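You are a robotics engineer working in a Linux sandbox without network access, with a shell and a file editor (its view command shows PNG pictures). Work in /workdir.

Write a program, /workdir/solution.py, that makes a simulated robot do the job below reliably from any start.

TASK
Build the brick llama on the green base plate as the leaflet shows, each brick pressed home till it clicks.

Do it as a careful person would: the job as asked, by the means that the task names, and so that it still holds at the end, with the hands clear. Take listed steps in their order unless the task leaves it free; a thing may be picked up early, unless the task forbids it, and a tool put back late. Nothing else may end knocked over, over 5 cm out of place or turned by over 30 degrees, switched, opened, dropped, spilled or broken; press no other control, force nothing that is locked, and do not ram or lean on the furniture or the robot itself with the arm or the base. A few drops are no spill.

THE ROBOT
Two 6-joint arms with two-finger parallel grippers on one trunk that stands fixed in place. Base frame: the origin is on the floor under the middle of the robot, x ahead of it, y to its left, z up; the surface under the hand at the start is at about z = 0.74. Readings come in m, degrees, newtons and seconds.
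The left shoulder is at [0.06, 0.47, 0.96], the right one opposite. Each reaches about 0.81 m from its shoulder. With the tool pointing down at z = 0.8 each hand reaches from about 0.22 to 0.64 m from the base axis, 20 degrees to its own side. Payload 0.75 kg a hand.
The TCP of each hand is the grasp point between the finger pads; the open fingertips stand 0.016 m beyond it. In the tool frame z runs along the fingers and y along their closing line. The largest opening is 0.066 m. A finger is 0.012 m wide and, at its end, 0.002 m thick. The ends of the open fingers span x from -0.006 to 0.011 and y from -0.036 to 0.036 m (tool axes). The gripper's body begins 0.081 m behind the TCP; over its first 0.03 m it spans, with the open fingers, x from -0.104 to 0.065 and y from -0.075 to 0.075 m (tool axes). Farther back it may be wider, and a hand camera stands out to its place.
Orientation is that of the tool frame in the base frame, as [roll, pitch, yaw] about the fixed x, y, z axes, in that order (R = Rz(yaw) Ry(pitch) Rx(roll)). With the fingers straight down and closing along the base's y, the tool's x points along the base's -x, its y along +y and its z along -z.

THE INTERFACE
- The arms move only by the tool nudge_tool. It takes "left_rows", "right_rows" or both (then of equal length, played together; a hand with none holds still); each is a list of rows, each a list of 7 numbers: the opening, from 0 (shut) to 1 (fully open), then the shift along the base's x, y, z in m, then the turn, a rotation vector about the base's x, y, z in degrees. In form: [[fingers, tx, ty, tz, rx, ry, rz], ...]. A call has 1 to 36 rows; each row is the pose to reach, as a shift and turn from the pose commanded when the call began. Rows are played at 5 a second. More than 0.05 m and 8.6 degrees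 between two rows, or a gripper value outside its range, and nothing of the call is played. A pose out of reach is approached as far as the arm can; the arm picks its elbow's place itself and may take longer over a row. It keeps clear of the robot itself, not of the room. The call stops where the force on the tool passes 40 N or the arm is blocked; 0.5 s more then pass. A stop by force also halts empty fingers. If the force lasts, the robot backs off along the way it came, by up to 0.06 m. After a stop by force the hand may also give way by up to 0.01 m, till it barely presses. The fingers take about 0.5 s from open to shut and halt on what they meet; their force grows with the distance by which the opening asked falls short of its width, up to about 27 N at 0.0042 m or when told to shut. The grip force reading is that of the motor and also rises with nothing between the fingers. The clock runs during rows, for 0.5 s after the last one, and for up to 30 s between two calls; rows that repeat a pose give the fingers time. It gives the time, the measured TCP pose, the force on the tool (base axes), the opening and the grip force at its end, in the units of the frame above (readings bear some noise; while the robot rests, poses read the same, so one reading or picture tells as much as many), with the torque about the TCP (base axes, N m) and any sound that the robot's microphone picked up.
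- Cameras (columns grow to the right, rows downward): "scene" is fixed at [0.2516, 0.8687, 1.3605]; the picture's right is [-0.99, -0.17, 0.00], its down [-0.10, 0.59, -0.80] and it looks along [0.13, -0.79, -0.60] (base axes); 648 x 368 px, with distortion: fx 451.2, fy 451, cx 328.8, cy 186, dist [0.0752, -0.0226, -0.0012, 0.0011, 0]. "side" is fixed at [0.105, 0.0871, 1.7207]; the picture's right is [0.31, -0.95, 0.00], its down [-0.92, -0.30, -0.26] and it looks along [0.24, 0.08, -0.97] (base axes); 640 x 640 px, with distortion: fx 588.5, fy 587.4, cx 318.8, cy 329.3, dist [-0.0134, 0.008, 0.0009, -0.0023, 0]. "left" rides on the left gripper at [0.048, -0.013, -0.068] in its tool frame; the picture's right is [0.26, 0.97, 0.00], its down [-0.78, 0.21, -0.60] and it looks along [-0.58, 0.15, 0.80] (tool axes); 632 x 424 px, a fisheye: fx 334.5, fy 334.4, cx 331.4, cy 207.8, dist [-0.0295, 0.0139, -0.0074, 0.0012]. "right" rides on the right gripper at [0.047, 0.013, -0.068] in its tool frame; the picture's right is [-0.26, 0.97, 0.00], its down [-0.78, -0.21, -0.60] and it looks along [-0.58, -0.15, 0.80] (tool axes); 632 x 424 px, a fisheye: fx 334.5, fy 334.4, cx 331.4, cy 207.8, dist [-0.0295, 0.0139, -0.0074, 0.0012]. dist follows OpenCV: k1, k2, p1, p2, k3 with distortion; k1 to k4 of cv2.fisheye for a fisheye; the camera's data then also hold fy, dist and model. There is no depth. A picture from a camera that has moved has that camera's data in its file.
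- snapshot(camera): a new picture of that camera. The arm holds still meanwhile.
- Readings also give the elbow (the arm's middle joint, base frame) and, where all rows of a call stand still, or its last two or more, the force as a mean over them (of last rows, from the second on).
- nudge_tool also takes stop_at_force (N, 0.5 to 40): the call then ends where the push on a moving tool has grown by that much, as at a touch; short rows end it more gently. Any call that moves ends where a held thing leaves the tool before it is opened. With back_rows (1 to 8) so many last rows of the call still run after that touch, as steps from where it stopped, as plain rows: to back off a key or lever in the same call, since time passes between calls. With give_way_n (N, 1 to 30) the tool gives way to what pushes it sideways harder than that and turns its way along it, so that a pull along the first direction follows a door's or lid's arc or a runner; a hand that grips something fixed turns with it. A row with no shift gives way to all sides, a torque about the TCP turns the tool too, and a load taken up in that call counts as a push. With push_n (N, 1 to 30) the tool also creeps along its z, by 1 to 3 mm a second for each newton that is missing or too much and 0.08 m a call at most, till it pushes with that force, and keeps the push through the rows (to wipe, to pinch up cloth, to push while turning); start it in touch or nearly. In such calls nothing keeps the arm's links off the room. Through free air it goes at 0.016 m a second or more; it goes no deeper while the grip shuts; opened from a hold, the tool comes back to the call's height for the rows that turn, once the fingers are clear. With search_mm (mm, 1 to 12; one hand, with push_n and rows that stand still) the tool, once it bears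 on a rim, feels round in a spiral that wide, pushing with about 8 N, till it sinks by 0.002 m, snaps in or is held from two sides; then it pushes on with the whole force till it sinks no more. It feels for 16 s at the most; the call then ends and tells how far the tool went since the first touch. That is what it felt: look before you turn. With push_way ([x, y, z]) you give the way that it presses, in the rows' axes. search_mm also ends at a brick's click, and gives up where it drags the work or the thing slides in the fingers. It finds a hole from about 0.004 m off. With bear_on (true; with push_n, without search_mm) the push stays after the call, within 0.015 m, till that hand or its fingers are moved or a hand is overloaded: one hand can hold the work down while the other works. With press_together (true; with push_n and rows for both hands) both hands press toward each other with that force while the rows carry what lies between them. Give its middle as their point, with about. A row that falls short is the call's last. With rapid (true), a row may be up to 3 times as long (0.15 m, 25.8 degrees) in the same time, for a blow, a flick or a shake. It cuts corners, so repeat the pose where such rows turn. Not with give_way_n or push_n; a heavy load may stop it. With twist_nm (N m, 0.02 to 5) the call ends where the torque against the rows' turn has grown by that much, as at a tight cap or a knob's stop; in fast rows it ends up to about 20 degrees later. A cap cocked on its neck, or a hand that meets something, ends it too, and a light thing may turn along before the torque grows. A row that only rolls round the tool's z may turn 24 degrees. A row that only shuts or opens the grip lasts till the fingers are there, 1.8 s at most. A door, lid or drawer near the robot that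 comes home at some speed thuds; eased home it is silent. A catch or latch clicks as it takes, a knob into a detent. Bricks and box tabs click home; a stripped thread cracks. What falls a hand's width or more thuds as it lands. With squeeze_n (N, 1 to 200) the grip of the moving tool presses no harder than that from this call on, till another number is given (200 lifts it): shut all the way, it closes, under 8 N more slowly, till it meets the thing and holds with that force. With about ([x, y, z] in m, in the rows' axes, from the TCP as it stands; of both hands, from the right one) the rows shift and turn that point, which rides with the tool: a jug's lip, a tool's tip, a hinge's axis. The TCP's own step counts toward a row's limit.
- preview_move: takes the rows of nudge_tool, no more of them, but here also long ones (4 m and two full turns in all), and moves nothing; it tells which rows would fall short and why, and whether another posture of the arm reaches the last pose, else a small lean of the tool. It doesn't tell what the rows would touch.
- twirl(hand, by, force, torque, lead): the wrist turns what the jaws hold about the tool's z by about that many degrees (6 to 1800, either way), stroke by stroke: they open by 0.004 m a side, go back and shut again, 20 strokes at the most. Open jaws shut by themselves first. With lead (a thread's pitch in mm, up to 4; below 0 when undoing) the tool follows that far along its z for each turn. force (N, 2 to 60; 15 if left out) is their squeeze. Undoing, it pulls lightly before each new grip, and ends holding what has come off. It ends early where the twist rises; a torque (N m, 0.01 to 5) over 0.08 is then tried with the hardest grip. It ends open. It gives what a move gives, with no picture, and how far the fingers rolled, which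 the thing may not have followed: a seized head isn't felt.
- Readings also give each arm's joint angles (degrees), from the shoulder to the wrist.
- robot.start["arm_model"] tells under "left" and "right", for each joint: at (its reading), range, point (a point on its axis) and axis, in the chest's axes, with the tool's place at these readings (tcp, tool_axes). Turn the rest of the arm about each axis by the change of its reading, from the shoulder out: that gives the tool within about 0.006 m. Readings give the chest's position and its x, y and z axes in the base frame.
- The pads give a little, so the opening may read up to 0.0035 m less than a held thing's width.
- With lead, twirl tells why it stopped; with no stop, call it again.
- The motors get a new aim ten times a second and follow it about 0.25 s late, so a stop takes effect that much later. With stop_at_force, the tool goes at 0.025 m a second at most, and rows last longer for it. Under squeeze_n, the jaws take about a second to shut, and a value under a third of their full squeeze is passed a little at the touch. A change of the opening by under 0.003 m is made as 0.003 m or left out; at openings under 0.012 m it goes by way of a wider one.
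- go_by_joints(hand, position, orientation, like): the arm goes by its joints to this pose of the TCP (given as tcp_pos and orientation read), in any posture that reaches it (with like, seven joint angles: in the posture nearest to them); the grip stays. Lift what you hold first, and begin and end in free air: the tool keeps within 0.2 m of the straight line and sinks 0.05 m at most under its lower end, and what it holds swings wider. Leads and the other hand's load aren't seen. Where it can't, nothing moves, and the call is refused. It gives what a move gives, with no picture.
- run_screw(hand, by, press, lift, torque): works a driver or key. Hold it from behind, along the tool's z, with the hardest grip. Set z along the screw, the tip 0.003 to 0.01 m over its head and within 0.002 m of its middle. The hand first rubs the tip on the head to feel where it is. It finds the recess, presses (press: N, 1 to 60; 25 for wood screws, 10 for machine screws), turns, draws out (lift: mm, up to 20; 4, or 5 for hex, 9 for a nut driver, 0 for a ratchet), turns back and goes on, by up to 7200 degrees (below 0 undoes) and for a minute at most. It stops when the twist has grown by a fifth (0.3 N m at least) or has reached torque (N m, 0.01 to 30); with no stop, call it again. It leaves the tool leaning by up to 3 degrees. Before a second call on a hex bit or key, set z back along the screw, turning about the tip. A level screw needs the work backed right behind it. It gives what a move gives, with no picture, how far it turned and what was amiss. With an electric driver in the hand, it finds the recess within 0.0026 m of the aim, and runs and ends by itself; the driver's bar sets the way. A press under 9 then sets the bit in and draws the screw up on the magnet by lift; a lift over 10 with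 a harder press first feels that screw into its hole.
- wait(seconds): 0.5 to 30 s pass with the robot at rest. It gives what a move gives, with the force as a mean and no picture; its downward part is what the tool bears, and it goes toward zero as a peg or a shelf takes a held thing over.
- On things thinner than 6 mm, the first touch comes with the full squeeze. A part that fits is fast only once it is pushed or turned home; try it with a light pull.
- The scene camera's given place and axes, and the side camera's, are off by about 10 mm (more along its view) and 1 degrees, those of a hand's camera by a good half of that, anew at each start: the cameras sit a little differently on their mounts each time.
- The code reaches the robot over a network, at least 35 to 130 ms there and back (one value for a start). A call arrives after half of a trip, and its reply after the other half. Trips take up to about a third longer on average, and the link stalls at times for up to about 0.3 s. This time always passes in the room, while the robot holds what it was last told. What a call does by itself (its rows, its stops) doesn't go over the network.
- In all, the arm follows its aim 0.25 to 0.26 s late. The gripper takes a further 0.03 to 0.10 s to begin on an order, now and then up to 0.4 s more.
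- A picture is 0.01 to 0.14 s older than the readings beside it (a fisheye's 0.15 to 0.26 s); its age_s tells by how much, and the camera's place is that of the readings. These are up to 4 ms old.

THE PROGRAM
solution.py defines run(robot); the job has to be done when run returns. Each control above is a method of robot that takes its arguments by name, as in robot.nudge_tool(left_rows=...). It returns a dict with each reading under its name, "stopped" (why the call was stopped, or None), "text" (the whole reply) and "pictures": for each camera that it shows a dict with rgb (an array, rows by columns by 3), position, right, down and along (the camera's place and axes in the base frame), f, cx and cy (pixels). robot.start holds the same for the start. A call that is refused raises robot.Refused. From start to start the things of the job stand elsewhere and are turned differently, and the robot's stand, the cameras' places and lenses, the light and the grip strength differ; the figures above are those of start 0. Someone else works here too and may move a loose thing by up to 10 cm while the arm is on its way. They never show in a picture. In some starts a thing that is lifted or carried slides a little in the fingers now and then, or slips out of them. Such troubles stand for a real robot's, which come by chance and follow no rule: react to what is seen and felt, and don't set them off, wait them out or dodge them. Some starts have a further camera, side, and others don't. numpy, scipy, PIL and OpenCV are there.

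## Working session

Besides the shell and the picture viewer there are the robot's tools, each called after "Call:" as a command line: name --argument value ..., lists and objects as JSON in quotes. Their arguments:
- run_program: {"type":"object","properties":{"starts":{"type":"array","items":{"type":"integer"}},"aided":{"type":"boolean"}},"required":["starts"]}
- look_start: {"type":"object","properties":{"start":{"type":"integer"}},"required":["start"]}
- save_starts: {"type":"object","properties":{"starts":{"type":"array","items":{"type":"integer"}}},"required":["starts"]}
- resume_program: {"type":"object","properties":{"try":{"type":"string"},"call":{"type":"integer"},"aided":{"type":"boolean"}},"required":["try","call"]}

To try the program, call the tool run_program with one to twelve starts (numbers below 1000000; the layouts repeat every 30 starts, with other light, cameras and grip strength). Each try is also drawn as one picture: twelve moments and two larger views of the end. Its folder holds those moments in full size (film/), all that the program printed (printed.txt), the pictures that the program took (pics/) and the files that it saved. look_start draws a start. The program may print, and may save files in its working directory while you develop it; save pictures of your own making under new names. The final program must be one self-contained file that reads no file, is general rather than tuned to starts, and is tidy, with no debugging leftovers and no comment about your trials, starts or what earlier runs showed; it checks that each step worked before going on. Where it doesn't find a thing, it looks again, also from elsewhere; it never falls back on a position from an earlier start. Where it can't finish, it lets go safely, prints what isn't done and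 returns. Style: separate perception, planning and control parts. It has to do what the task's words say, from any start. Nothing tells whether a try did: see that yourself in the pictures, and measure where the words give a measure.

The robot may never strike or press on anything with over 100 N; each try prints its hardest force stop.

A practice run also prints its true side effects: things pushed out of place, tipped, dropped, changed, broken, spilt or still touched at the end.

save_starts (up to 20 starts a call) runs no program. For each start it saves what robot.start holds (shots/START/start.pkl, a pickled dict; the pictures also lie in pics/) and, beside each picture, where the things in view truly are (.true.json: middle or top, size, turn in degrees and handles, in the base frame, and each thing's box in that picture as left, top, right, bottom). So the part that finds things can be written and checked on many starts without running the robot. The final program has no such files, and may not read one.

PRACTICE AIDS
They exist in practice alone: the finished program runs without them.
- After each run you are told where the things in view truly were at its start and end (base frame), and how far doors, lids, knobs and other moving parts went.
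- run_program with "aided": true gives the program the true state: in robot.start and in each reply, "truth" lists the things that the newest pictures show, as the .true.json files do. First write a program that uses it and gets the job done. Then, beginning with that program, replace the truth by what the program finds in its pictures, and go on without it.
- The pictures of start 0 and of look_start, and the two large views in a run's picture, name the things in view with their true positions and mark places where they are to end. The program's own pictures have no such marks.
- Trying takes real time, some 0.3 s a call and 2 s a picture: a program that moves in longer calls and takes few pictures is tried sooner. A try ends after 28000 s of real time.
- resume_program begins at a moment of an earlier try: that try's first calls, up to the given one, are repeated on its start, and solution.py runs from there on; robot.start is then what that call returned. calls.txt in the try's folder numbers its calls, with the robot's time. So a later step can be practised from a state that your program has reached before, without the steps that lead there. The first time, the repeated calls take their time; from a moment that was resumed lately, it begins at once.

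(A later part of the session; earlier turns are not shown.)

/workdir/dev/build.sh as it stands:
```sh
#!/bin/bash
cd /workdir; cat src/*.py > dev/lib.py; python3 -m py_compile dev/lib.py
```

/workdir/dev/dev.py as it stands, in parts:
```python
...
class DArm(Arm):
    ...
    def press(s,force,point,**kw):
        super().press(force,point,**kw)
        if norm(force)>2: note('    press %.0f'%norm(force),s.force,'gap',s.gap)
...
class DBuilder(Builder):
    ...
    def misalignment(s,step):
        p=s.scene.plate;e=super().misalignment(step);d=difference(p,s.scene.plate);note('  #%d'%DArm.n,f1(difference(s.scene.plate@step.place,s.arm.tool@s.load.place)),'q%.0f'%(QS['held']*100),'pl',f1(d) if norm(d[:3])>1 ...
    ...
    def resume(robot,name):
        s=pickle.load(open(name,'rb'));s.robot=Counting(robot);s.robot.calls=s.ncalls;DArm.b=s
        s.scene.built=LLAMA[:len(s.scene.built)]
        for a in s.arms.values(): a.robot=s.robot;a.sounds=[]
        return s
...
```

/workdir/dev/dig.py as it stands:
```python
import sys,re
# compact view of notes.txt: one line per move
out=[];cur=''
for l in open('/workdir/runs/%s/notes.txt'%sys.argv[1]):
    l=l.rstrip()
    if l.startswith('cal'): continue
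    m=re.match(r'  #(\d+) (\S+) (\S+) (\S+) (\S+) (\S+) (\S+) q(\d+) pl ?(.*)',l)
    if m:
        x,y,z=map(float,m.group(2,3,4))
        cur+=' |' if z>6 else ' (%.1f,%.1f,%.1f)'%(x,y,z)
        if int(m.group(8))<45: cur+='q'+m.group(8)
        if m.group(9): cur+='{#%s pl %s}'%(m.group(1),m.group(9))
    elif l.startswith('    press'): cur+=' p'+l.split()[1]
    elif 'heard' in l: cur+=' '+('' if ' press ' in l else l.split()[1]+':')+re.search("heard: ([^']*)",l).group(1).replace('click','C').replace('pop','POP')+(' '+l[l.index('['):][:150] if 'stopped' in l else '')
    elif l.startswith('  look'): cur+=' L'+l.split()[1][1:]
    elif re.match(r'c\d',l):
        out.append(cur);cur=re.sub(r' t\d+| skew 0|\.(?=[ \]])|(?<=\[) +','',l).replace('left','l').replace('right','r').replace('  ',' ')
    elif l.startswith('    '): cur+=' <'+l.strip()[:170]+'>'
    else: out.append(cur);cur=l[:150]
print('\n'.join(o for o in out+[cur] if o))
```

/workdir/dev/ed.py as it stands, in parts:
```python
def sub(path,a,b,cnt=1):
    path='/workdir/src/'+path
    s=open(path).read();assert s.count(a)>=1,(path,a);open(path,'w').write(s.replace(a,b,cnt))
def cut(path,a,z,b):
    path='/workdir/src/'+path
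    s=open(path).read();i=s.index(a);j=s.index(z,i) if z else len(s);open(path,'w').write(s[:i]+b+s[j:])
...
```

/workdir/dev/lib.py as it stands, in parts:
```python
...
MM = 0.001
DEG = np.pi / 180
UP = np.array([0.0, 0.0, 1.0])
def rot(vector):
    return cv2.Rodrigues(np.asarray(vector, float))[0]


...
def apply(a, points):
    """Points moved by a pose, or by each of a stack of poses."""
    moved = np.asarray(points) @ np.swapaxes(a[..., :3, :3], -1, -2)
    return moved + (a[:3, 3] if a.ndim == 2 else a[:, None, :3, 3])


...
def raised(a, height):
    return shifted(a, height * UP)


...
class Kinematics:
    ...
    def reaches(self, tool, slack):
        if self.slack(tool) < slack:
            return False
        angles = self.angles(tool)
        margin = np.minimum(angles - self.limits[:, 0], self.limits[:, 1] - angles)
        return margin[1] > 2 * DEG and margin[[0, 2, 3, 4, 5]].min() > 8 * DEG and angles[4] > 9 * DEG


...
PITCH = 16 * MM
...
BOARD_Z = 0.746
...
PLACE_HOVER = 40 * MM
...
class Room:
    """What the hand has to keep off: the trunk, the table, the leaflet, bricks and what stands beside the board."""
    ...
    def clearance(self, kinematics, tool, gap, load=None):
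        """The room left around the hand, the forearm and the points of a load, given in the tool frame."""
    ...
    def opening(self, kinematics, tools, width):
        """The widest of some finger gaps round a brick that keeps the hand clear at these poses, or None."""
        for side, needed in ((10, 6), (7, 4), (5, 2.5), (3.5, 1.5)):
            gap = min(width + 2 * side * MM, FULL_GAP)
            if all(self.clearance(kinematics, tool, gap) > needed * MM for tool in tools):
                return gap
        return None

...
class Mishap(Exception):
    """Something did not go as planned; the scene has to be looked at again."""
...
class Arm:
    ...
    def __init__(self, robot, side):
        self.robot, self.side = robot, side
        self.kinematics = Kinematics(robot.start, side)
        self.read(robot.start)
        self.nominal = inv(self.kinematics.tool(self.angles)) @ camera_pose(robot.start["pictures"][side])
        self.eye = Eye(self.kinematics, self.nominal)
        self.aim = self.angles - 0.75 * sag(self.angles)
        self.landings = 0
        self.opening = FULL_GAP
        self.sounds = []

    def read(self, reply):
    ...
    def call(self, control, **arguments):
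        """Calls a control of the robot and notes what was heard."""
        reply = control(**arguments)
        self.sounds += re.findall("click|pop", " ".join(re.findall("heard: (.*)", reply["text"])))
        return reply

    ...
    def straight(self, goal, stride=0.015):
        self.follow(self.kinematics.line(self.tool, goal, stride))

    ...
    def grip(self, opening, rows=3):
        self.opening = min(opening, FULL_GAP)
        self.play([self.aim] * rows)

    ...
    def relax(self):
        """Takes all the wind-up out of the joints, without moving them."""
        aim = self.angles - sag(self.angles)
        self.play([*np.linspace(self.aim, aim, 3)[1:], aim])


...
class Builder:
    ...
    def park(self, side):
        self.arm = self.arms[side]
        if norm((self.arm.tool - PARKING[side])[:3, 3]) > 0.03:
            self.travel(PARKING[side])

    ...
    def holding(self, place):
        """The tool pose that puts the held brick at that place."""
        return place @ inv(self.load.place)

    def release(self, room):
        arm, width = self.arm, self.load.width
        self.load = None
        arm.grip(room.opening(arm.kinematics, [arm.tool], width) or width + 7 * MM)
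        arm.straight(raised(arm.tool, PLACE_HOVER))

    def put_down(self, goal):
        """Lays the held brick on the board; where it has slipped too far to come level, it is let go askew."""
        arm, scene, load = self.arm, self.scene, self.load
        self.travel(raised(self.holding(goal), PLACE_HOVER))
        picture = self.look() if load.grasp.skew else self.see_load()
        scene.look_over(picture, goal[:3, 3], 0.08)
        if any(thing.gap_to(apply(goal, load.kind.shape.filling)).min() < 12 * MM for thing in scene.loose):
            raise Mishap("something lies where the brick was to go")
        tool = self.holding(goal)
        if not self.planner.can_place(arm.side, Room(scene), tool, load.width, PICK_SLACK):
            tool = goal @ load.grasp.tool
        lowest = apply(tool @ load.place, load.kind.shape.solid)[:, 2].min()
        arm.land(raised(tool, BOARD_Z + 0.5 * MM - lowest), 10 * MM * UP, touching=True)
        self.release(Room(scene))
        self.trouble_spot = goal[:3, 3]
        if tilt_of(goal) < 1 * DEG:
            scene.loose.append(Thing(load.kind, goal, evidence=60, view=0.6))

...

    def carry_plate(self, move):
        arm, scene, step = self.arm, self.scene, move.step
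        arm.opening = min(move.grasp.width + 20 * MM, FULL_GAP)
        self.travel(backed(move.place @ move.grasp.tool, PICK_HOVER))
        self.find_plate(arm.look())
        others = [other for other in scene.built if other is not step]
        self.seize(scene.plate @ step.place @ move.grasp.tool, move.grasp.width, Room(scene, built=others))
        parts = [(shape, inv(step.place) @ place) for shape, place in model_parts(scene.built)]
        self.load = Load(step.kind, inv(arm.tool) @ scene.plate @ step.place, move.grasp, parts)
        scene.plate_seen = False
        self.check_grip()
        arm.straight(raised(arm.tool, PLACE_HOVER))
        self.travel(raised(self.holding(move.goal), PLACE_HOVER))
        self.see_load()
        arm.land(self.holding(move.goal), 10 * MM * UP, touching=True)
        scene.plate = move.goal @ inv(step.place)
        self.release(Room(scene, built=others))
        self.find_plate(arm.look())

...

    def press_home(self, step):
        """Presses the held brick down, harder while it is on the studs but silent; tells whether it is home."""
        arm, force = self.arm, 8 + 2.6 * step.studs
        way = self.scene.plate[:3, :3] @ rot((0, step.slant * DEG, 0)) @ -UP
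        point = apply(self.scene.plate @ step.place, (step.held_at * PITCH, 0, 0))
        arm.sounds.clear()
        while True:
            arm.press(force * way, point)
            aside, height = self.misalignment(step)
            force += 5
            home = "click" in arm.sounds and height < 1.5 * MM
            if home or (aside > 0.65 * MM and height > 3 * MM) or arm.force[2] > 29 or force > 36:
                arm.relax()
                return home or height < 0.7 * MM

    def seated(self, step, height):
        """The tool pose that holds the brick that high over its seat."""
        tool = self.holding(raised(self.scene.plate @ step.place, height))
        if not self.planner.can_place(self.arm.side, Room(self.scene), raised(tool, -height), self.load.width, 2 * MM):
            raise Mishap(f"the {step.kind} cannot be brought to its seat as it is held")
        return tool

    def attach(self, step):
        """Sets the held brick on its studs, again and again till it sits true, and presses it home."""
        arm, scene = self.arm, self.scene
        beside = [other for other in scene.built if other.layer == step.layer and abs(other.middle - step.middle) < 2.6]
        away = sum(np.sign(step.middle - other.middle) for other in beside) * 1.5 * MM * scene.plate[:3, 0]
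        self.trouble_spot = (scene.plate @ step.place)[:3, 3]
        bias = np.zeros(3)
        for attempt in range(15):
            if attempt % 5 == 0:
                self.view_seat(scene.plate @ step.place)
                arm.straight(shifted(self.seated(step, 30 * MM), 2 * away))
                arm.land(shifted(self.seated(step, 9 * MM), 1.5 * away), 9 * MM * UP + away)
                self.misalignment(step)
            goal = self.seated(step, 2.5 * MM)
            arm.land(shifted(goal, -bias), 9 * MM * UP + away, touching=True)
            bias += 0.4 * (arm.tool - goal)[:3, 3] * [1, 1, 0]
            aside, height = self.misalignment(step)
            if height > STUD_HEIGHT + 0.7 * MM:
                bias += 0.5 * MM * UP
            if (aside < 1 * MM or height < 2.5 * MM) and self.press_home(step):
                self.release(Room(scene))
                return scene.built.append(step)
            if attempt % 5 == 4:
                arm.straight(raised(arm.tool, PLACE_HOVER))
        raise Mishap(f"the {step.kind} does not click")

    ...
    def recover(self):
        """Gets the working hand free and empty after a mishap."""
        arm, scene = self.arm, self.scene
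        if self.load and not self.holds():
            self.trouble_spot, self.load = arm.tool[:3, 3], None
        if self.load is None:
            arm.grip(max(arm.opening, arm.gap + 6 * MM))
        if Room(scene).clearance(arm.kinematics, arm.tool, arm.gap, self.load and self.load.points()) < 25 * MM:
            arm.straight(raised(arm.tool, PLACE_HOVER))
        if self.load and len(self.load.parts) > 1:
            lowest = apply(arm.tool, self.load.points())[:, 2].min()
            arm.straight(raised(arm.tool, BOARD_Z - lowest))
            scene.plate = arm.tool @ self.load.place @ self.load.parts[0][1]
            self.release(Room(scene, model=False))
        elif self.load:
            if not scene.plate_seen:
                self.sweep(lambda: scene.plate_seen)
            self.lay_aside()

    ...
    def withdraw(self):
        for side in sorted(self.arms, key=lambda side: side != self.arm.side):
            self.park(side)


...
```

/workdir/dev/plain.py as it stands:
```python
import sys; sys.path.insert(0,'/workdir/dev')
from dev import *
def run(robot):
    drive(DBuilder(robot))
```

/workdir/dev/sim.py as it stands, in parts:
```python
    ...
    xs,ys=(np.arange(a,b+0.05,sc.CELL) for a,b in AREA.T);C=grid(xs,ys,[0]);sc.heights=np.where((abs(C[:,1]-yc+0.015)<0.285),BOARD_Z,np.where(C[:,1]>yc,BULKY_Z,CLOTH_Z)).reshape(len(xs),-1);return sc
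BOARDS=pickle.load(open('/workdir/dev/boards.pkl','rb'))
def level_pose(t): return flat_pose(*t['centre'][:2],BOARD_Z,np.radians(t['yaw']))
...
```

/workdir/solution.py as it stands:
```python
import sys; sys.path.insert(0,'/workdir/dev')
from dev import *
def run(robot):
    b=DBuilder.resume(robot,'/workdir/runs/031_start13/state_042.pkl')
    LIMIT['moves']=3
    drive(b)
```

```bash
cd /workdir && cat dev/ed.py && cat > /tmp/e1.py <<'EOF'
import sys; sys.path.insert(0,'/workdir/dev')
from ed import *
sub(H,'''        self.sounds = []
''','''        self.clicks = 0
''')
sub(H,'''        """Calls a control of the robot and notes what was heard."""
        reply = control(**arguments)
        self.sounds += re.findall("click|pop", " ".join(re.findall("heard: (.*)", reply["text"])))
''','''        """Calls a control of the robot and counts the clicks that were heard, less the joints that popped open."""
        reply = control(**arguments)
        heard = " ".join(re.findall("heard: (.*)", reply["text"]))
        self.clicks += heard.count("click") - heard.count("pop")
''')
cut(I,'    def press_home(self, step):','    def attach(self, step):','''    def press_home(self, step):
        """Presses the held brick down, harder while it is on the studs but silent; tells whether it is home."""
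        arm, plate = self.arm, self.scene.plate
        point = apply(plate @ step.place, (step.held_at * PITCH, 0, 0))
        for tries, force in enumerate(np.arange(8 + 2.6 * step.studs, 36, 5)):
            slant = step.slant * DEG * (1.5 if arm.clicks < 0 else 1)
            arm.press(force * plate[:3, :3] @ rot((0, slant, 0)) @ -UP, point)
            aside, height = self.misalignment(step)
            home = arm.clicks > 0 and height < 1.5 * MM
            if home or (height > 3 * MM and (aside > 0.45 * MM or tries)) or arm.force[2] > 29:
                break
        arm.relax()
        return home or height < 0.7 * MM

    def seated(self, step, height):
        """The tool pose that holds the brick that high over its seat."""
        kinematics, tool = self.arm.kinematics, self.holding(self.scene.plate @ step.place)
        if (Room(self.scene).clearance(kinematics, tool, self.load.width + 4 * MM) < 0.3 * MM
                or not all(kinematics.reaches(raised(tool, h), 2 * MM) for h in (0, PLACE_HOVER))):
            raise Mishap(f"the {step.kind} cannot be brought to its seat as it is held")
        return raised(tool, height)

    def leave_seated(self, step):
        """Lets the seated brick go; if a joint is heard to give meanwhile, takes hold again and presses once more."""
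        arm, room = self.arm, Room(self.scene)
        self.loosen(room)
        if arm.clicks < 1:
            arm.grip(0, rows=5)
            self.press_home(step)
        self.scene.built.append(step)
        self.release(room)

''')
sub(I,'''                self.release(Room(scene))
                return scene.built.append(step)
''','''                return self.leave_seated(step)
''')
sub(I,'''        bias = np.zeros(3)
''','''        arm.clicks, bias = 0, np.zeros(3)
''')
cut(I,'    def release(self, room):','    def put_down(self, goal):','''    def loosen(self, room):
        arm, width = self.arm, self.load.width
        arm.grip(room.opening(arm.kinematics, [arm.tool], width) or width + 7 * MM)

    def release(self, room):
        self.loosen(room)
        self.load = None
        self.arm.straight(raised(self.arm.tool, PLACE_HOVER))

''')
sub(I,'''    def carry_plate(self, move):
        arm, scene, step''','''    def lower_load(self):
        """Lowers the load where it is, as far as there is room, and lets it go."""
        arm, scene, load = self.arm, self.scene, self.load
        room, tool, points = Room(scene, model=len(load.parts) == 1), arm.tool, load.points()
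        while room.clearance(arm.kinematics, tool, arm.gap, points) > 1 * MM:
            tool = raised(tool, -1 * MM)
        with suppress(Mishap):
            arm.straight(tool)
        if len(load.parts) > 1:
            scene.plate = arm.tool @ load.place @ load.parts[0][1]
        self.release(room)

    def carry_plate(self, move):
        arm, scene, step''')
sub(I,'''            lowest = apply(arm.tool, self.load.points())[:, 2].min()
            arm.straight(raised(arm.tool, BOARD_Z - lowest))
            scene.plate = arm.tool @ self.load.place @ self.load.parts[0][1]
            self.release(Room(scene, model=False))
''','''            self.lower_load()
''')
sub(I,'''        for side in sorted(self.arms, key=lambda side: side != self.arm.side):
            self.park(side)
''','''        """Lays down what may still be held and takes both hands away from the work."""
        for way_to_let_go in (self.recover, self.lower_load):
            with suppress(Mishap):
                if self.load:
                    way_to_let_go()
        for side in 2 * sorted(self.arms, key=lambda side: side != self.arm.side):
            with suppress(Mishap):
                self.park(side)
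''')
EOF
python3 /tmp/e1.py && sed -i 's/a.robot=s.robot;a.sounds=\[\]/a.robot=s.robot;a.clicks=0/' dev/dev.py && dev/build.sh && cd dev && (python3 sim.py 2 8 11 16 24 27 28 29 4 6 9 17 18 20 23 > /tmp/s1.txt & python3 sim.py 0 1 3 5 7 10 12 13 14 15 19 21 22 25 26 > /tmp/s2.txt; wait; sort -n /tmp/s1.txt /tmp/s2.txt)
```

```text
def sub(path,a,b,cnt=1):
    path='/workdir/src/'+path
    s=open(path).read();assert s.count(a)>=1,(path,a);open(path,'w').write(s.replace(a,b,cnt))
def cut(path,a,z,b):
    path='/workdir/src/'+path
    s=open(path).read();i=s.index(a);j=s.index(z,i) if z else len(s);open(path,'w').write(s[:i]+b+s[j:])
A,B,C,D,E,F,G,H,I='a_geometry.py b_kit.py c_fit.py d_detect.py e_calibrate.py f_scene.py g_plan.py h_arm.py i_build.py'.split()
0 17 3s  L L8 L-8 L L8 L8 L8 (r24) L L8 L (r8) L (r44) L8 L L
1 19 6s  L8 [PLATE l8 [0.42 0.25] 180] (l30) L L L L L L (r8) L (r16) L L8 L8 L (l-40) L-8 L
2 19 6s  (l) (l-8) R16 [PLATE r30 [0.37 0.15] -135] L L L16 L L8 L (r) L L-16 L8 (r) L L8 L L-8
3 17 2s  L8 R16 R16 L L L8 L8 L L8 L (l-40) L (r) L8 L (l30) L
4 20 6s  (r-8) L8 [PLATE l8 [0.43 0.09] 59] R16 R16 L L L L (r24) L (r-8) L L8 (r30) L (r) L L-8 L8
5 16 4s  L L8 L L L L L L16 L L (r35s20) L L16 L (l44) L
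6 21 7s  (l) (r) L16 [PLATE l16 [0.43 0.13] 105] (r30) L8 L16 L L8 L L (r) L (l-24) L L (r) L L L L8
7 19 3s  (r16) L (r30) L8 L8 L L L L (r) L (r) L L (l35) L L-16 L L-8
8 18 6s  (l-30) L16 (r) L8 L8 L16 L L L8 L L (l24s20) L (l44s-10) L L L L
9 21 16s  (l) L16 [PLATE l24 [0.4  0.09] 89] (l48) L L L16 L L L L (l40) L L (r8) L8 (r24) L8 (l-40s20) L L
10 19 3s  L16 (r) L L (r24) L L L16 L-8 (r) L (r16) L L (r48) L L16 L L-8
11 20 5s  (l16) L8 [PLATE l8 [0.46 0.13] 75] L8 L L L L L (r) L (r35s-30) L L (r) L (r16) L L L
12 16 3s  (l24) L L16 L8 L L L8 L8 (r16) L8 L-16 L L L-16 L8 L
13 15 2s  L8 L16 R16 R16 L L L (r) L8 R16 L R16 L-16 L L
14 17 3s  (l35) R-16 R8 R8 L8 L-16 L-16 (l) R8 R24 L24 L8 L8 L16 L16 (r35) L8
15 17 2s  L L24 L8 L L L (l) L8 (r24) L L8 L L16 L-8 L (r48) L
16 20 8s  L-24 [PLATE l30 [0.37 0.09] 105] L8 L L8 L8 L L (r) L8 L (l-24s20) L (r8) L (r16) L8 L (r-35) L
17 20 4s  L-24 [PLATE l30 [0.45 0.25] 29] (r16) L L L8 L-16 L L (r30) L (r16) L L-16 (r16) L (r) L L L-8
18 20 4s  L-16 [PLATE l16 [0.45 0.09] 59] R16 L L8 (l40) L L L (r24) L (l24) L L (r) L8 (r30) L L8 L
19 16 3s  (l8) L L-16 L L L L L (l44) L L L L-8 L L L
20 18 4s  (l8) R24 (l) [PLATE r40 [0.45 0.13] -45] L L L L L L (l35) L L-16 L8 L8 L L L8
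21 20 4s  L8 L8 R16 L16 L L8 L (r) L8 (r24) L (l40) L (r8) L (r) L8 L-8 (r35) L
22 16 3s  L L16 L-8 L L8 L8 L-8 (l35) L L8 L L (r) L8 L-8 L
23 21 5s  R-24 [PLATE r30 [ 0.42 -0.14] 165] R-16 R R (l16) R8 (l) R R-8 (r8) R8 R R (l8) R R8 (l) R (l) R
24 18 3s  (l35) L8 (r16) L L L8 L (l35) L L (r48s20) L-8 L8 L L16 L L L
25 18 4s  R16 [PLATE l8 [0.39 0.07] 119] (r35) R16 L L L L8 L (r16) L L L8 L8 (r) L8 L L8
26 19 4s  L R8 L (r) L L L L (l16) L L (r35) L8 (r16) L (r8) L L L
27 22 5s  (l44) (l-35s-20) (l35) L (r44s-20) L16 L8 (r-16) L16 L L8 L8 L (r) L16 (l35) L (r35) L L L-8 L
28 16 3s  L L16 L16 L L8 L8 L16 (r24) L (r35s-45) L8 L8 L L L L8
29 19 4s  (l-35s20) L (r16) L L L L L L (r) L L8 L (r40) L (r) L L L
```

```bash
cd /workdir && cp dev/plain.py solution.py
```

```text
(no output)
```

Call:
run_program --starts '[32,38,41,46]'

```text
start 32: the program ran to its end; ended at 782 s after 349 calls; force stops 0; side effects: none; picture: runs/033_start32/film.png
truly, at the start (base frame, m): green base plate middle [0.513, -0.009, 0.751], turned -122.0 degrees; brown two-by-two brick middle [0.302, -0.001, 0.758], turned 100.0 degrees; brown two-by-two brick middle [0.322, -0.076, 0.758], turned -147.0 degrees; white two-by-two brick middle [0.353, 0.022, 0.758], turned 7.0 degrees; white two-by-two brick middle [0.386, -0.117, 0.758], turned 88.0 degrees; white two-by-six brick middle [0.478, 0.224, 0.758], turned 163.0 degrees; white two-by-two sloped brick middle [0.48, 0.118, 0.758], turned 160.0 degrees; red two-by-two brick middle [0.292, 0.126, 0.758], turned -71.0 degrees; white two-by-three brick middle [0.482, -0.155, 0.758], turned 16.0 degrees; yellow round brick middle [0.409, 0.088, 0.758], turned 8.0 degrees; pink two-by-two brick middle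 [0.349, 0.232, 0.758], turned 94.0 degrees; white two-by-two brick middle [0.587, 0.116, 0.758], turned 133.0 degrees; beige two-by-three brick middle [0.383, -0.056, 0.758], turned -74.0 degrees; white two-by-two sloped brick middle [0.407, 0.04, 0.758], turned -174.0 degrees; brown one-by-two brick middle [0.284, 0.269, 0.752], turned 156.0 degrees; blue play board middle [0.565, 0.0, 0.743], turned -90.0 degrees
truly, at the end (base frame, m): green base plate middle [0.36, 0.128, 0.751], turned 44.0 degrees; brown two-by-two brick middle [0.325, 0.095, 0.764], turned -46.0 degrees; brown two-by-two brick middle [0.371, 0.139, 0.764], turned 44.0 degrees; white two-by-two brick middle [0.371, 0.139, 0.783], turned 44.0 degrees; white two-by-two brick middle [0.325, 0.095, 0.783], turned 44.0 degrees; white two-by-six brick middle [0.348, 0.117, 0.803], turned 44.0 degrees; white two-by-two sloped brick middle [0.325, 0.095, 0.822], turned -136.0 degrees; red two-by-two brick middle [0.348, 0.117, 0.822], turned 134.0 degrees; white two-by-three brick middle [0.377, 0.145, 0.822], turned 44.0 degrees; yellow round brick middle [0.348, 0.117, 0.841], turned 44.0 degrees; pink two-by-two brick middle [0.382, 0.151, 0.841], turned 44.0 degrees; white two-by-two brick middle [0.382, 0.151, 0.86], turned 134.0 degrees; beige two-by-three brick middle [0.388, 0.156, 0.879], turned 44.0 degrees; white two-by-two sloped brick middle [0.393, 0.162, 0.899], turned 44.0 degrees; brown one-by-two brick middle [0.376, 0.145, 0.899], turned 134.0 degrees; folded teal t-shirt middle [0.455, -0.39, 0.771], turned -89.0 degrees
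moves 17 pics 86 pops 1 looks 3 real 1023
DONE 14

start 38: the program ran to its end; ended at 938 s after 440 calls; force stops 0; side effects: none; picture: runs/033_start38/film.png
truly, at the start (base frame, m): green base plate middle [0.519, 0.193, 0.751], turned -78.0 degrees; brown two-by-two brick middle [0.509, 0.033, 0.758], turned 1.0 degrees; brown two-by-two brick middle [0.445, -0.087, 0.758], turned -117.0 degrees; white two-by-two brick middle [0.583, 0.026, 0.758], turned 1.0 degrees; white two-by-two brick middle [0.346, -0.069, 0.758], turned 61.0 degrees; white two-by-six brick middle [0.32, 0.104, 0.758], turned -157.0 degrees; white two-by-two sloped brick middle [0.414, 0.15, 0.758], turned -28.0 degrees; red two-by-two brick middle [0.486, 0.404, 0.757], turned -145.0 degrees; white two-by-three brick middle [0.424, 0.074, 0.758], turned -131.0 degrees; yellow round brick middle [0.415, 0.294, 0.758], turned -137.0 degrees; pink two-by-two brick middle [0.602, 0.211, 0.758], turned 147.0 degrees; white two-by-two brick middle [0.495, 0.315, 0.758], turned -164.0 degrees; beige two-by-three brick middle [0.354, 0.231, 0.758], turned 15.0 degrees; white two-by-two sloped brick middle [0.596, 0.147, 0.758], turned 85.0 degrees; brown one-by-two brick middle [0.323, 0.419, 0.752], turned 23.0 degrees; tennis ball middle [0.444, 0.538, 0.778], turned 94.0 degrees
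truly, at the end (base frame, m): green base plate middle [0.524, 0.2, 0.751], turned -79.0 degrees; brown two-by-two brick middle [0.521, 0.215, 0.764], turned 101.0 degrees; brown two-by-two brick middle [0.533, 0.152, 0.764], turned 101.0 degrees; white two-by-two brick middle [0.519, 0.232, 0.86], turned 101.0 degrees; white two-by-two brick middle [0.521, 0.215, 0.783], turned -79.0 degrees; white two-by-six brick middle [0.527, 0.184, 0.803], turned 101.0 degrees; white two-by-two sloped brick middle [0.534, 0.153, 0.822], turned -79.0 degrees; red two-by-two brick middle [0.528, 0.184, 0.822], turned -169.0 degrees; white two-by-three brick middle [0.52, 0.223, 0.822], turned -79.0 degrees; yellow round brick middle [0.528, 0.184, 0.841], turned -79.0 degrees; pink two-by-two brick middle [0.519, 0.231, 0.841], turned -79.0 degrees; white two-by-two brick middle [0.533, 0.153, 0.783], turned 101.0 degrees; beige two-by-three brick middle [0.517, 0.24, 0.879], turned -79.0 degrees; white two-by-two sloped brick middle [0.516, 0.248, 0.898], turned 101.0 degrees; brown one-by-two brick middle [0.52, 0.224, 0.899], turned 11.0 degrees; tennis ball middle [0.444, 0.538, 0.778], turned 94.0 degrees
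moves 21 pics 126 pops 1 looks 8 real 1233
Mishap: the brown 2x2 is not in the fingers.
DONE 14

start 41: the program ran to its end; ended at 842 s after 389 calls; force stops 0; side effects: none; picture: runs/033_start41/film.png
truly, at the start (base frame, m): green base plate middle [0.472, 0.032, 0.751], turned -2.0 degrees; brown two-by-two brick middle [0.574, 0.208, 0.758], turned -130.0 degrees; brown two-by-two brick middle [0.328, -0.013, 0.758], turned 170.0 degrees; white two-by-two brick middle [0.475, -0.087, 0.758], turned 73.0 degrees; white two-by-two brick middle [0.341, 0.071, 0.758], turned -101.0 degrees; white two-by-six brick middle [0.62, 0.316, 0.758], turned 76.0 degrees; white two-by-two sloped brick middle [0.538, 0.13, 0.758], turned -153.0 degrees; red two-by-two brick middle [0.373, 0.213, 0.758], turned -65.0 degrees; white two-by-three brick middle [0.302, -0.136, 0.757], turned -13.0 degrees; yellow round brick middle [0.615, -0.05, 0.758], turned -112.0 degrees; pink two-by-two brick middle [0.508, 0.315, 0.758], turned 75.0 degrees; white two-by-two brick middle [0.378, 0.36, 0.758], turned -23.0 degrees; beige two-by-three brick middle [0.565, -0.115, 0.758], turned -139.0 degrees; white two-by-two sloped brick middle [0.448, 0.296, 0.758], turned -34.0 degrees; brown one-by-two brick middle [0.311, 0.305, 0.758], turned 75.0 degrees; folded teal t-shirt middle [0.455, -0.29, 0.771], turned -89.0 degrees
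truly, at the end (base frame, m): green base plate middle [0.45, 0.131, 0.751], turned 61.0 degrees; brown two-by-two brick middle [0.474, 0.173, 0.764], turned -119.0 degrees; brown two-by-two brick middle [0.442, 0.117, 0.764], turned -119.0 degrees; white two-by-two brick middle [0.434, 0.103, 0.86], turned -119.0 degrees; white two-by-two brick middle [0.442, 0.117, 0.783], turned -119.0 degrees; white two-by-six brick middle [0.458, 0.145, 0.803], turned 61.0 degrees; white two-by-two sloped brick middle [0.473, 0.173, 0.822], turned 61.0 degrees; red two-by-two brick middle [0.458, 0.145, 0.822], turned -29.0 degrees; white two-by-three brick middle [0.438, 0.11, 0.822], turned 61.0 degrees; yellow round brick middle [0.458, 0.145, 0.841], turned -29.0 degrees; pink two-by-two brick middle [0.434, 0.103, 0.841], turned 61.0 degrees; white two-by-two brick middle [0.474, 0.173, 0.783], turned -29.0 degrees; beige two-by-three brick middle [0.43, 0.096, 0.879], turned -119.0 degrees; white two-by-two sloped brick middle [0.426, 0.089, 0.898], turned -119.0 degrees; brown one-by-two brick middle [0.438, 0.11, 0.899], turned 151.0 degrees; tennis ball middle [0.542, 0.447, 0.778], turned 88.0 degrees
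moves 21 pics 98 pops 1 looks 2 real 1122
DONE 14

start 46: the program ran to its end; ended at 943 s after 402 calls; force stops 0; side effects: none; picture: runs/033_start46/film.png
truly, at the start (base frame, m): green base plate middle [0.565, 0.032, 0.751], turned 65.0 degrees; brown two-by-two brick middle [0.281, 0.153, 0.758], turned 165.0 degrees; brown two-by-two brick middle [0.277, -0.077, 0.758], turned -50.0 degrees; white two-by-two brick middle [0.4, -0.023, 0.758], turned -56.0 degrees; white two-by-two brick middle [0.506, -0.1, 0.758], turned 21.0 degrees; white two-by-six brick middle [0.596, 0.202, 0.758], turned -53.0 degrees; white two-by-two sloped brick middle [0.435, 0.201, 0.758], turned 48.0 degrees; red two-by-two brick middle [0.338, 0.257, 0.756], turned 151.0 degrees; white two-by-three brick middle [0.436, -0.081, 0.758], turned -166.0 degrees; yellow round brick middle [0.344, 0.198, 0.758], turned -2.0 degrees; pink two-by-two brick middle [0.462, 0.036, 0.758], turned 41.0 degrees; white two-by-two brick middle [0.29, 0.096, 0.758], turned 15.0 degrees; beige two-by-three brick middle [0.599, -0.2, 0.758], turned -13.0 degrees; white two-by-two sloped brick middle [0.294, 0.044, 0.758], turned -82.0 degrees; brown one-by-two brick middle [0.465, 0.105, 0.758], turned 173.0 degrees; tennis ball middle [0.534, 0.367, 0.778], turned 98.0 degrees
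truly, at the end (base frame, m): green base plate middle [0.403, 0.081, 0.751], turned 30.0 degrees; brown two-by-two brick middle [0.417, 0.09, 0.764], turned -59.0 degrees; brown two-by-two brick middle [0.362, 0.057, 0.764], turned -60.0 degrees; white two-by-two brick middle [0.417, 0.09, 0.783], turned -59.0 degrees; white two-by-two brick middle [0.43, 0.098, 0.86], turned 121.0 degrees; white two-by-six brick middle [0.389, 0.074, 0.803], turned 31.0 degrees; white two-by-two sloped brick middle [0.362, 0.057, 0.822], turned -150.0 degrees; red two-by-two brick middle [0.389, 0.074, 0.822], turned 121.0 degrees; white two-by-three brick middle [0.424, 0.094, 0.822], turned -149.0 degrees; yellow round brick middle [0.389, 0.074, 0.841], turned -60.0 degrees; pink two-by-two brick middle [0.43, 0.098, 0.841], turned 121.0 degrees; white two-by-two brick middle [0.362, 0.057, 0.783], turned 30.0 degrees; beige two-by-three brick middle [0.437, 0.102, 0.879], turned 31.0 degrees; white two-by-two sloped brick middle [0.444, 0.106, 0.899], turned 31.0 degrees; brown one-by-two brick middle [0.423, 0.094, 0.899], turned 121.0 degrees; folded teal t-shirt middle [0.455, -0.39, 0.771], turned -89.0 degrees
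truly, parts that move: linen box right latch turns from 0 (shut) to 120 (open) degrees: 118 at the start, 118 to 118 on the way, 118 at the end
moves 23 pics 99 pops 0 looks 5 real 1191
DONE 14
```

```bash
cd /workdir; for r in 033_start32 033_start38 033_start41 033_start46; do echo "== $r"; python3 dev/dig.py $r | grep -vE '^c[0-9]+ r[0-9]+ . [a-z]+ [a-z0-9]+ (stage lean -?[0-9]+ [^|<]*head -?[0-9]+$|step [0-9]+ lean -?[0-9]+ [^|<]*\| (\([^)]*\) ){1,2}C p[0-9]+ \([^)]*\)$)'; done
```

```text
== 033_start32
misfit 1.05 leaflet 0.660 missing [] n 14 plate (array([509.04,  -7.07, 746.37]), np.float64(58.65933937653958))
c32 r233 r brown 2x2 step 0 lean 16 [318 -75] -> [501 -21] head 59 | (-0.4,-0.4,4.0) C p18 (-0.0,-0.1,0.4) relax:POP grip:C p18 (-0.1,-0.1,0.1)
sweep c66 missing ['brown 2x2'] True L9
c88 r398 l PLATE step 1 lean -24 [532 37] -> [321 96] head -45
c140 r532 l white 2x6 step 4 lean 0 [474 226] -> [343 119] head -135 | (0.2,-0.1,4.1) p29 (0.1,-0.1,3.0) C p34 (0.2,0.0,0.4)
c179 r617 l white slope step 6 lean 0 [475 121] -> [320 98] head 44 | (0.0,0.2,3.6) p18 (0.1,0.0,0.3) C p23 (0.2,0.1,0.1)
c247 r779 l pink 2x2 step 9 lean 0 [344 234] -> [378 153] head -46 | (0.1,-0.8,4.5) p18 (0.1,-0.7,4.2) (0.1,-0.0,0.4){#63 pl 0.4 -0.4 2.3 -0.6 -0.1 0.1} C p18 (0.0,-0.1,0.1){#64 pl -0.2 0.4 -2.2 0.5 0.2 0.1}
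c326 r962 l white slope step 13 lean -8 [403 42] -> [389 166] head -135 | (0.0,0.2,3.6) C p18 (0.1,0.2,0.1) L85 L86
DONE 14
== 033_start38
misfit 1.06 leaflet 0.664 missing ['brown 1x2'] n 13 plate (array([520.18, 196.4 , 746.29]), np.float64(102.54081514355174))
sweep c32 missing ['brown 1x2'] True L1 L2 L3 L4
c53 r337 l brown 2x2 step 0 lean 16 [512 36] -> [517 212] head 13 | (-0.1,0.0,3.5) p18 (-0.0,0.0,0.1) C p23 (-0.0,-0.0,0.0)
c84 r427 l brown 2x2 step 1 lean 8 [350 15] -> [529 150] head -78
Mishap: the brown 2x2 is not in the fingers.
sweep c91 missing ['brown 2x2'] True L16 L17
c153 r604 l white 2x6 step 4 lean 0 [322 106] -> [522 182] head -78 | (0.3,0.0,4.4) p29 (0.3,0.1,3.1) C p34 (0.3,0.1,0.4)
c193 r694 l white slope step 6 lean 8 [415 153] -> [529 151] head -78 | (0.7,0.9,5.5) (-0.0,1.2,4.5) (1.2,-1.5,4.5) (-0.9,0.0,4.5) C p18 (-0.9,-0.5,0.7)
c263 r856 l pink 2x2 step 9 lean 0 [485 345] -> [512 230] head 12
c293 r922 l white 2x2 step 10 lean 0 [455 75] -> [512 230] head 12
c313 r964 l beige 2x3 step 11 lean 0 [354 234] -> [511 238] head -78 <held #81 q0.72 moved -0.3 1.9 1.1 -0.4 0.5 -0.2> | (-1.0,-0.1,4.4) (0.6,-0.2,3.6) C p18 (0.5,-0.0,0.3)
c333 r1006 l brown 1x2 step 12 lean 0 [322 422] -> [514 223] head 12 <held #87 q0.38 moved -11.5 0.3 -8.2 -0.3 14.4 0.1> <held #88 q0.36 moved -0.0 0.0 0.4 -0.1 0.5 -0.3> |q36 <held #89 q0.38 moved 0.1 -0.2 0.9 -0.6 0.3 -0.7> (1.2,-0.6,4.2)q38 <held #90 q0.37 moved -0.0 -0.1 -0.2 -0.3 -0.0 -0.1> (0.3,-0.7,-1.5)q37 p13 <held #91 q0.37 moved 0.0 -0.0 -0.2 -0.0 -0.1 0.1> (0.4,-0.8,-1.8)q37 p18 <held #92 q0.39 moved 0.2 0.1 0.6 -0.1 0.2 0.1> (0.7,-0.5,-1.5)q39 p23 <held #93 q0.38 moved 1.2 0.3 2.6 -0.3 0.2 0.2> (2.7,0.0,-0.0)q38 p28 <held #94 q0.52 moved 2.3 0.3 6.3 -0.8 2.0 1.4> (7.9,0.7,2.9) p33 (8.2,0.7,3.4) (-0.4,1.2,4.6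) <held #97 q0.63 moved 1.5 0.0 0.5 -0.2 -3.7 0.1> (0.3,0.0,5.0) p13 (0.2,-0.0,4.8) p18 (0.2,-0.0,4.8) (-2.3,0.2,4.6) | (-0.2,0.9,4.2) p13 (-0.3,0.9,4.4) (-0.4,1.1,4.4) (-0.5,0.8,4.5) p13 (-0.5,0.8,4.3) (-0.1,-1.0,3.7) (-0.3,-0.6,4.7) p13 (-0.0,-1.1,0.2) p18 (-0.1,-1.1,0.2) p23 (-0.1,-1.0,0.1) p28 (-0.1,-0.7,0.1) grip:POP p13 <held #114 q0.65 moved 0.4 0.1 -2.3 -0.3 -0.3 -0.4> (0.1,0.6,1.3){#114 pl 1.5 -2.6 -0.6 0.0 -0.2 -0.2} p18 (0.1,0.6,1.3) p23 (0.0,0.4,1.1) C p28 (-0.0,0.1,0.8) C p33 (-0.2,-0.0,0.6)
c415 r1187 l white slope step 13 lean 0 [577 330] -> [516 248] head -79 | (0.8,-2.1,4.6) (0.0,0.1,3.0) C p18 (0.0,0.2,0.3) L125 L126
DONE 14
== 033_start41
misfit 1.20 leaflet 0.676 missing [] n 14 plate (array([467.1 ,  30.32, 746.73]), np.float64(177.5109786521372))
c60 r334 l PLATE step 0 lean 8 [451 31] -> [437 116] head -30 grip:POP
c89 r409 l white 2x2 step 2 lean 0 [373 359] -> [469 173] head -30 | (0.2,-0.1,3.7) p18 (0.1,-0.3,0.1) C p23 (-0.0,-0.2,-0.2)
c109 r456 l white 2x2 step 3 lean 0 [337 70] -> [437 117] head -30 | (-0.6,0.0,4.8) p18 (-0.6,0.0,4.7) (0.5,0.0,3.9) C, C p18 (0.3,-0.1,0.5)
c152 r547 l red 2x2 step 5 lean 0 [369 213] -> [455 143] head -30 | (0.7,1.1,3.9) (-0.3,-0.7,3.8) p18 (-0.3,-0.7,3.7) (0.1,0.1,3.2) p18 (0.1,0.2,-0.1) C p23 (0.0,0.2,-0.2)
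c200 r663 r white 2x3 stage lean 0 [365 -173] -> [320 -30] head 120 <held #51 q0.19 moved 6.3 0.2 -9.1 -0.0 -7.4 -0.3>
c210 r690 l white 2x3 step 7 lean 0 [320 -30] -> [435 108] head -120 <held #53 q0.62 moved -1.4 0.1 -3.9 -0.0 5.1 0.3> | (0.7,-0.6,4.5) p18 (0.8,-0.5,4.5) (-0.1,-0.1,3.4) C p18 (0.0,-0.1,0.0)
c265 r827 l pink 2x2 step 9 lean 0 [504 313] -> [431 103] head -30 <held #67 q0.64 moved -0.5 -0.8 -5.1 0.8 -0.2 -0.1> | (0.5,-0.8,4.0) C p18 (0.4,-0.1,-0.1)
c346 r1023 l brown 1x2 step 12 lean 0 [306 305] -> [434 110] head -30 <held #87 q0.52 moved -0.9 0.7 2.3 -0.2 -1.1 -0.7> | (-0.3,0.2,4.0) p13 (0.1,-0.0,-0.1) C p18 (0.1,-0.1,-0.1)
c366 r1071 l white slope step 13 lean 0 [443 294] -> [422 89] head -120 | (-0.0,0.1,2.9) C p18 (0.1,0.1,-0.9) L97 L98
DONE 14
== 033_start46
misfit 1.03 leaflet 0.660 missing ['yellow round'] n 14 plate (array([563.43,  34.86, 745.32]), np.float64(65.29834524793752))
sweep c32 missing ['yellow round'] True L1 L2 L3
c50 r335 l brown 2x2 step 0 lean -24 [279 153] -> [570 49] head 155 (0.0,1.8,5.9) (0.4,-0.5,3.6) p18 (0.3,-0.3,0.6) C p23 (0.2,-0.4,0.3)
c71 r395 l PLATE step 0 lean 30 [570 50] -> [414 93] head -60
c83 r430 l brown 2x2 step 1 lean 8 [277 -76] -> [358 60] head -60 | (-0.2,0.0,3.8) p18 (-0.2,0.0,0.4) C p23 (-0.2,0.0,0.4)
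c151 r592 l white 2x6 step 4 lean 8 [575 180] -> [387 76] head 30 | (-0.1,0.2,3.9) p29 (-0.0,0.3,0.6) C p34 (0.0,0.3,0.2)
c237 r804 l yellow round step 8 lean 0 [341 199] -> [387 75] head -59 <held #58 q0.59 moved -1.8 -1.6 0.1 0.2 -0.1 0.0> | (-0.1,0.2,3.6) C p18 (-0.2,0.3,0.2)
c266 r880 l pink 2x2 step 9 lean 0 [305 -30] -> [430 101] head -59
c298 r959 l white 2x2 step 10 lean 0 [305 -45] -> [430 101] head -59 | (-0.1,-0.8,4.7) p18 (-0.3,0.3,0.6) C p23 (-0.4,0.2,0.3)
c319 r1011 r beige 2x3 stage lean 16 [599 -197] -> [305 -45] head -60 <held #79 q0.67 moved -1.9 -1.1 0.6 -0.1 0.1 -0.0>
c377 r1139 l white slope step 13 lean 0 [290 135] -> [443 109] head 31 | (-0.0,0.1,2.6) p18 (-0.1,0.2,-0.3) C p23 (-0.1,0.3,-0.4) L98 L99
DONE 14
```

```bash
cd /workdir && cat dev/show.py; grep -n -A12 "^c84 " runs/033_start38/notes.txt; python3 dev/show.py 033_start38 86,87,90,94,95,97 "cols=3,crop=(150,60,520,424),scale=1"
```

```text
from dev import *
def show(run,ns,cols=3,crop=(140,60,560,424),k=2,scale=0.6,over=True):
    L=pickle.load(open('/workdir/runs/%s/log.pkl'%run,'rb'));P={e['n']:e for e in L if e['kind']=='pic'};ims=[]
    for n in ns:
        e=P[n];p=unpack(e);img=canvas(p,k);plate,nb,load,loose=P.get(n+1,e)['state']
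        if over and plate is not None: draw(p,model_outline(LLAMA[:nb]),plate,img,k,(0,255,0))
        if over and load: draw(p,load[0].shape.outline,e['tool']@load[1],img,k,(0,0,255))
        x0,y0,x1,y1=crop;img=img[y0*k:y1*k,x0*k:x1*k].copy();cv2.putText(img,str(n),(5,30),0,1,(0,255,255),2);ims.append(img)
    tile(ims,cols,scale=scale)
if __name__=='__main__':
    a=sys.argv;show(a[1],[int(x) for x in a[2].split(',')],**eval('dict(%s)'%(a[3] if len(a)>3 else '')))
19:c84 t268 r427 left brown 2x2 step 1 lean 8 skew 0 [350.  15.] -> [529. 150.] head -78
20-Mishap: the brown 2x2 is not in the fingers.
21-sweep c91 missing ['brown 2x2'] True
22-  look #16 [349.  15.] missing ['brown 2x2'] True
23-  look #17 [349.  15.] missing ['brown 2x2'] True
24-c95 t306 r471 left brown 2x2 step 1 lean 8 skew 0 [432.  -8.] -> [529. 150.] head -78
25-  #20 0.4 -0.2 11.2 -0.0 0.3 0.1 q69 pl 
26-  #21 -0.6 -0.9 4.3 -0.0 0.3 0.0 q68 pl 
27-  #22 -0.1 -0.0 3.4 -0.3 -0.0 -0.0 q68 pl 
28-    t342 press ['heard: click']
29-    press 18 [ 6.7 -3.3 15.2] gap 0.0303
30-  #23 -0.0 0.1 0.3 -0.4 0.2 0.0 q69 pl 
31-c116 t348 r517 left white 2x2 step 2 lean 8 skew 0 [495. 318.] -> [529. 151.] head -77
```

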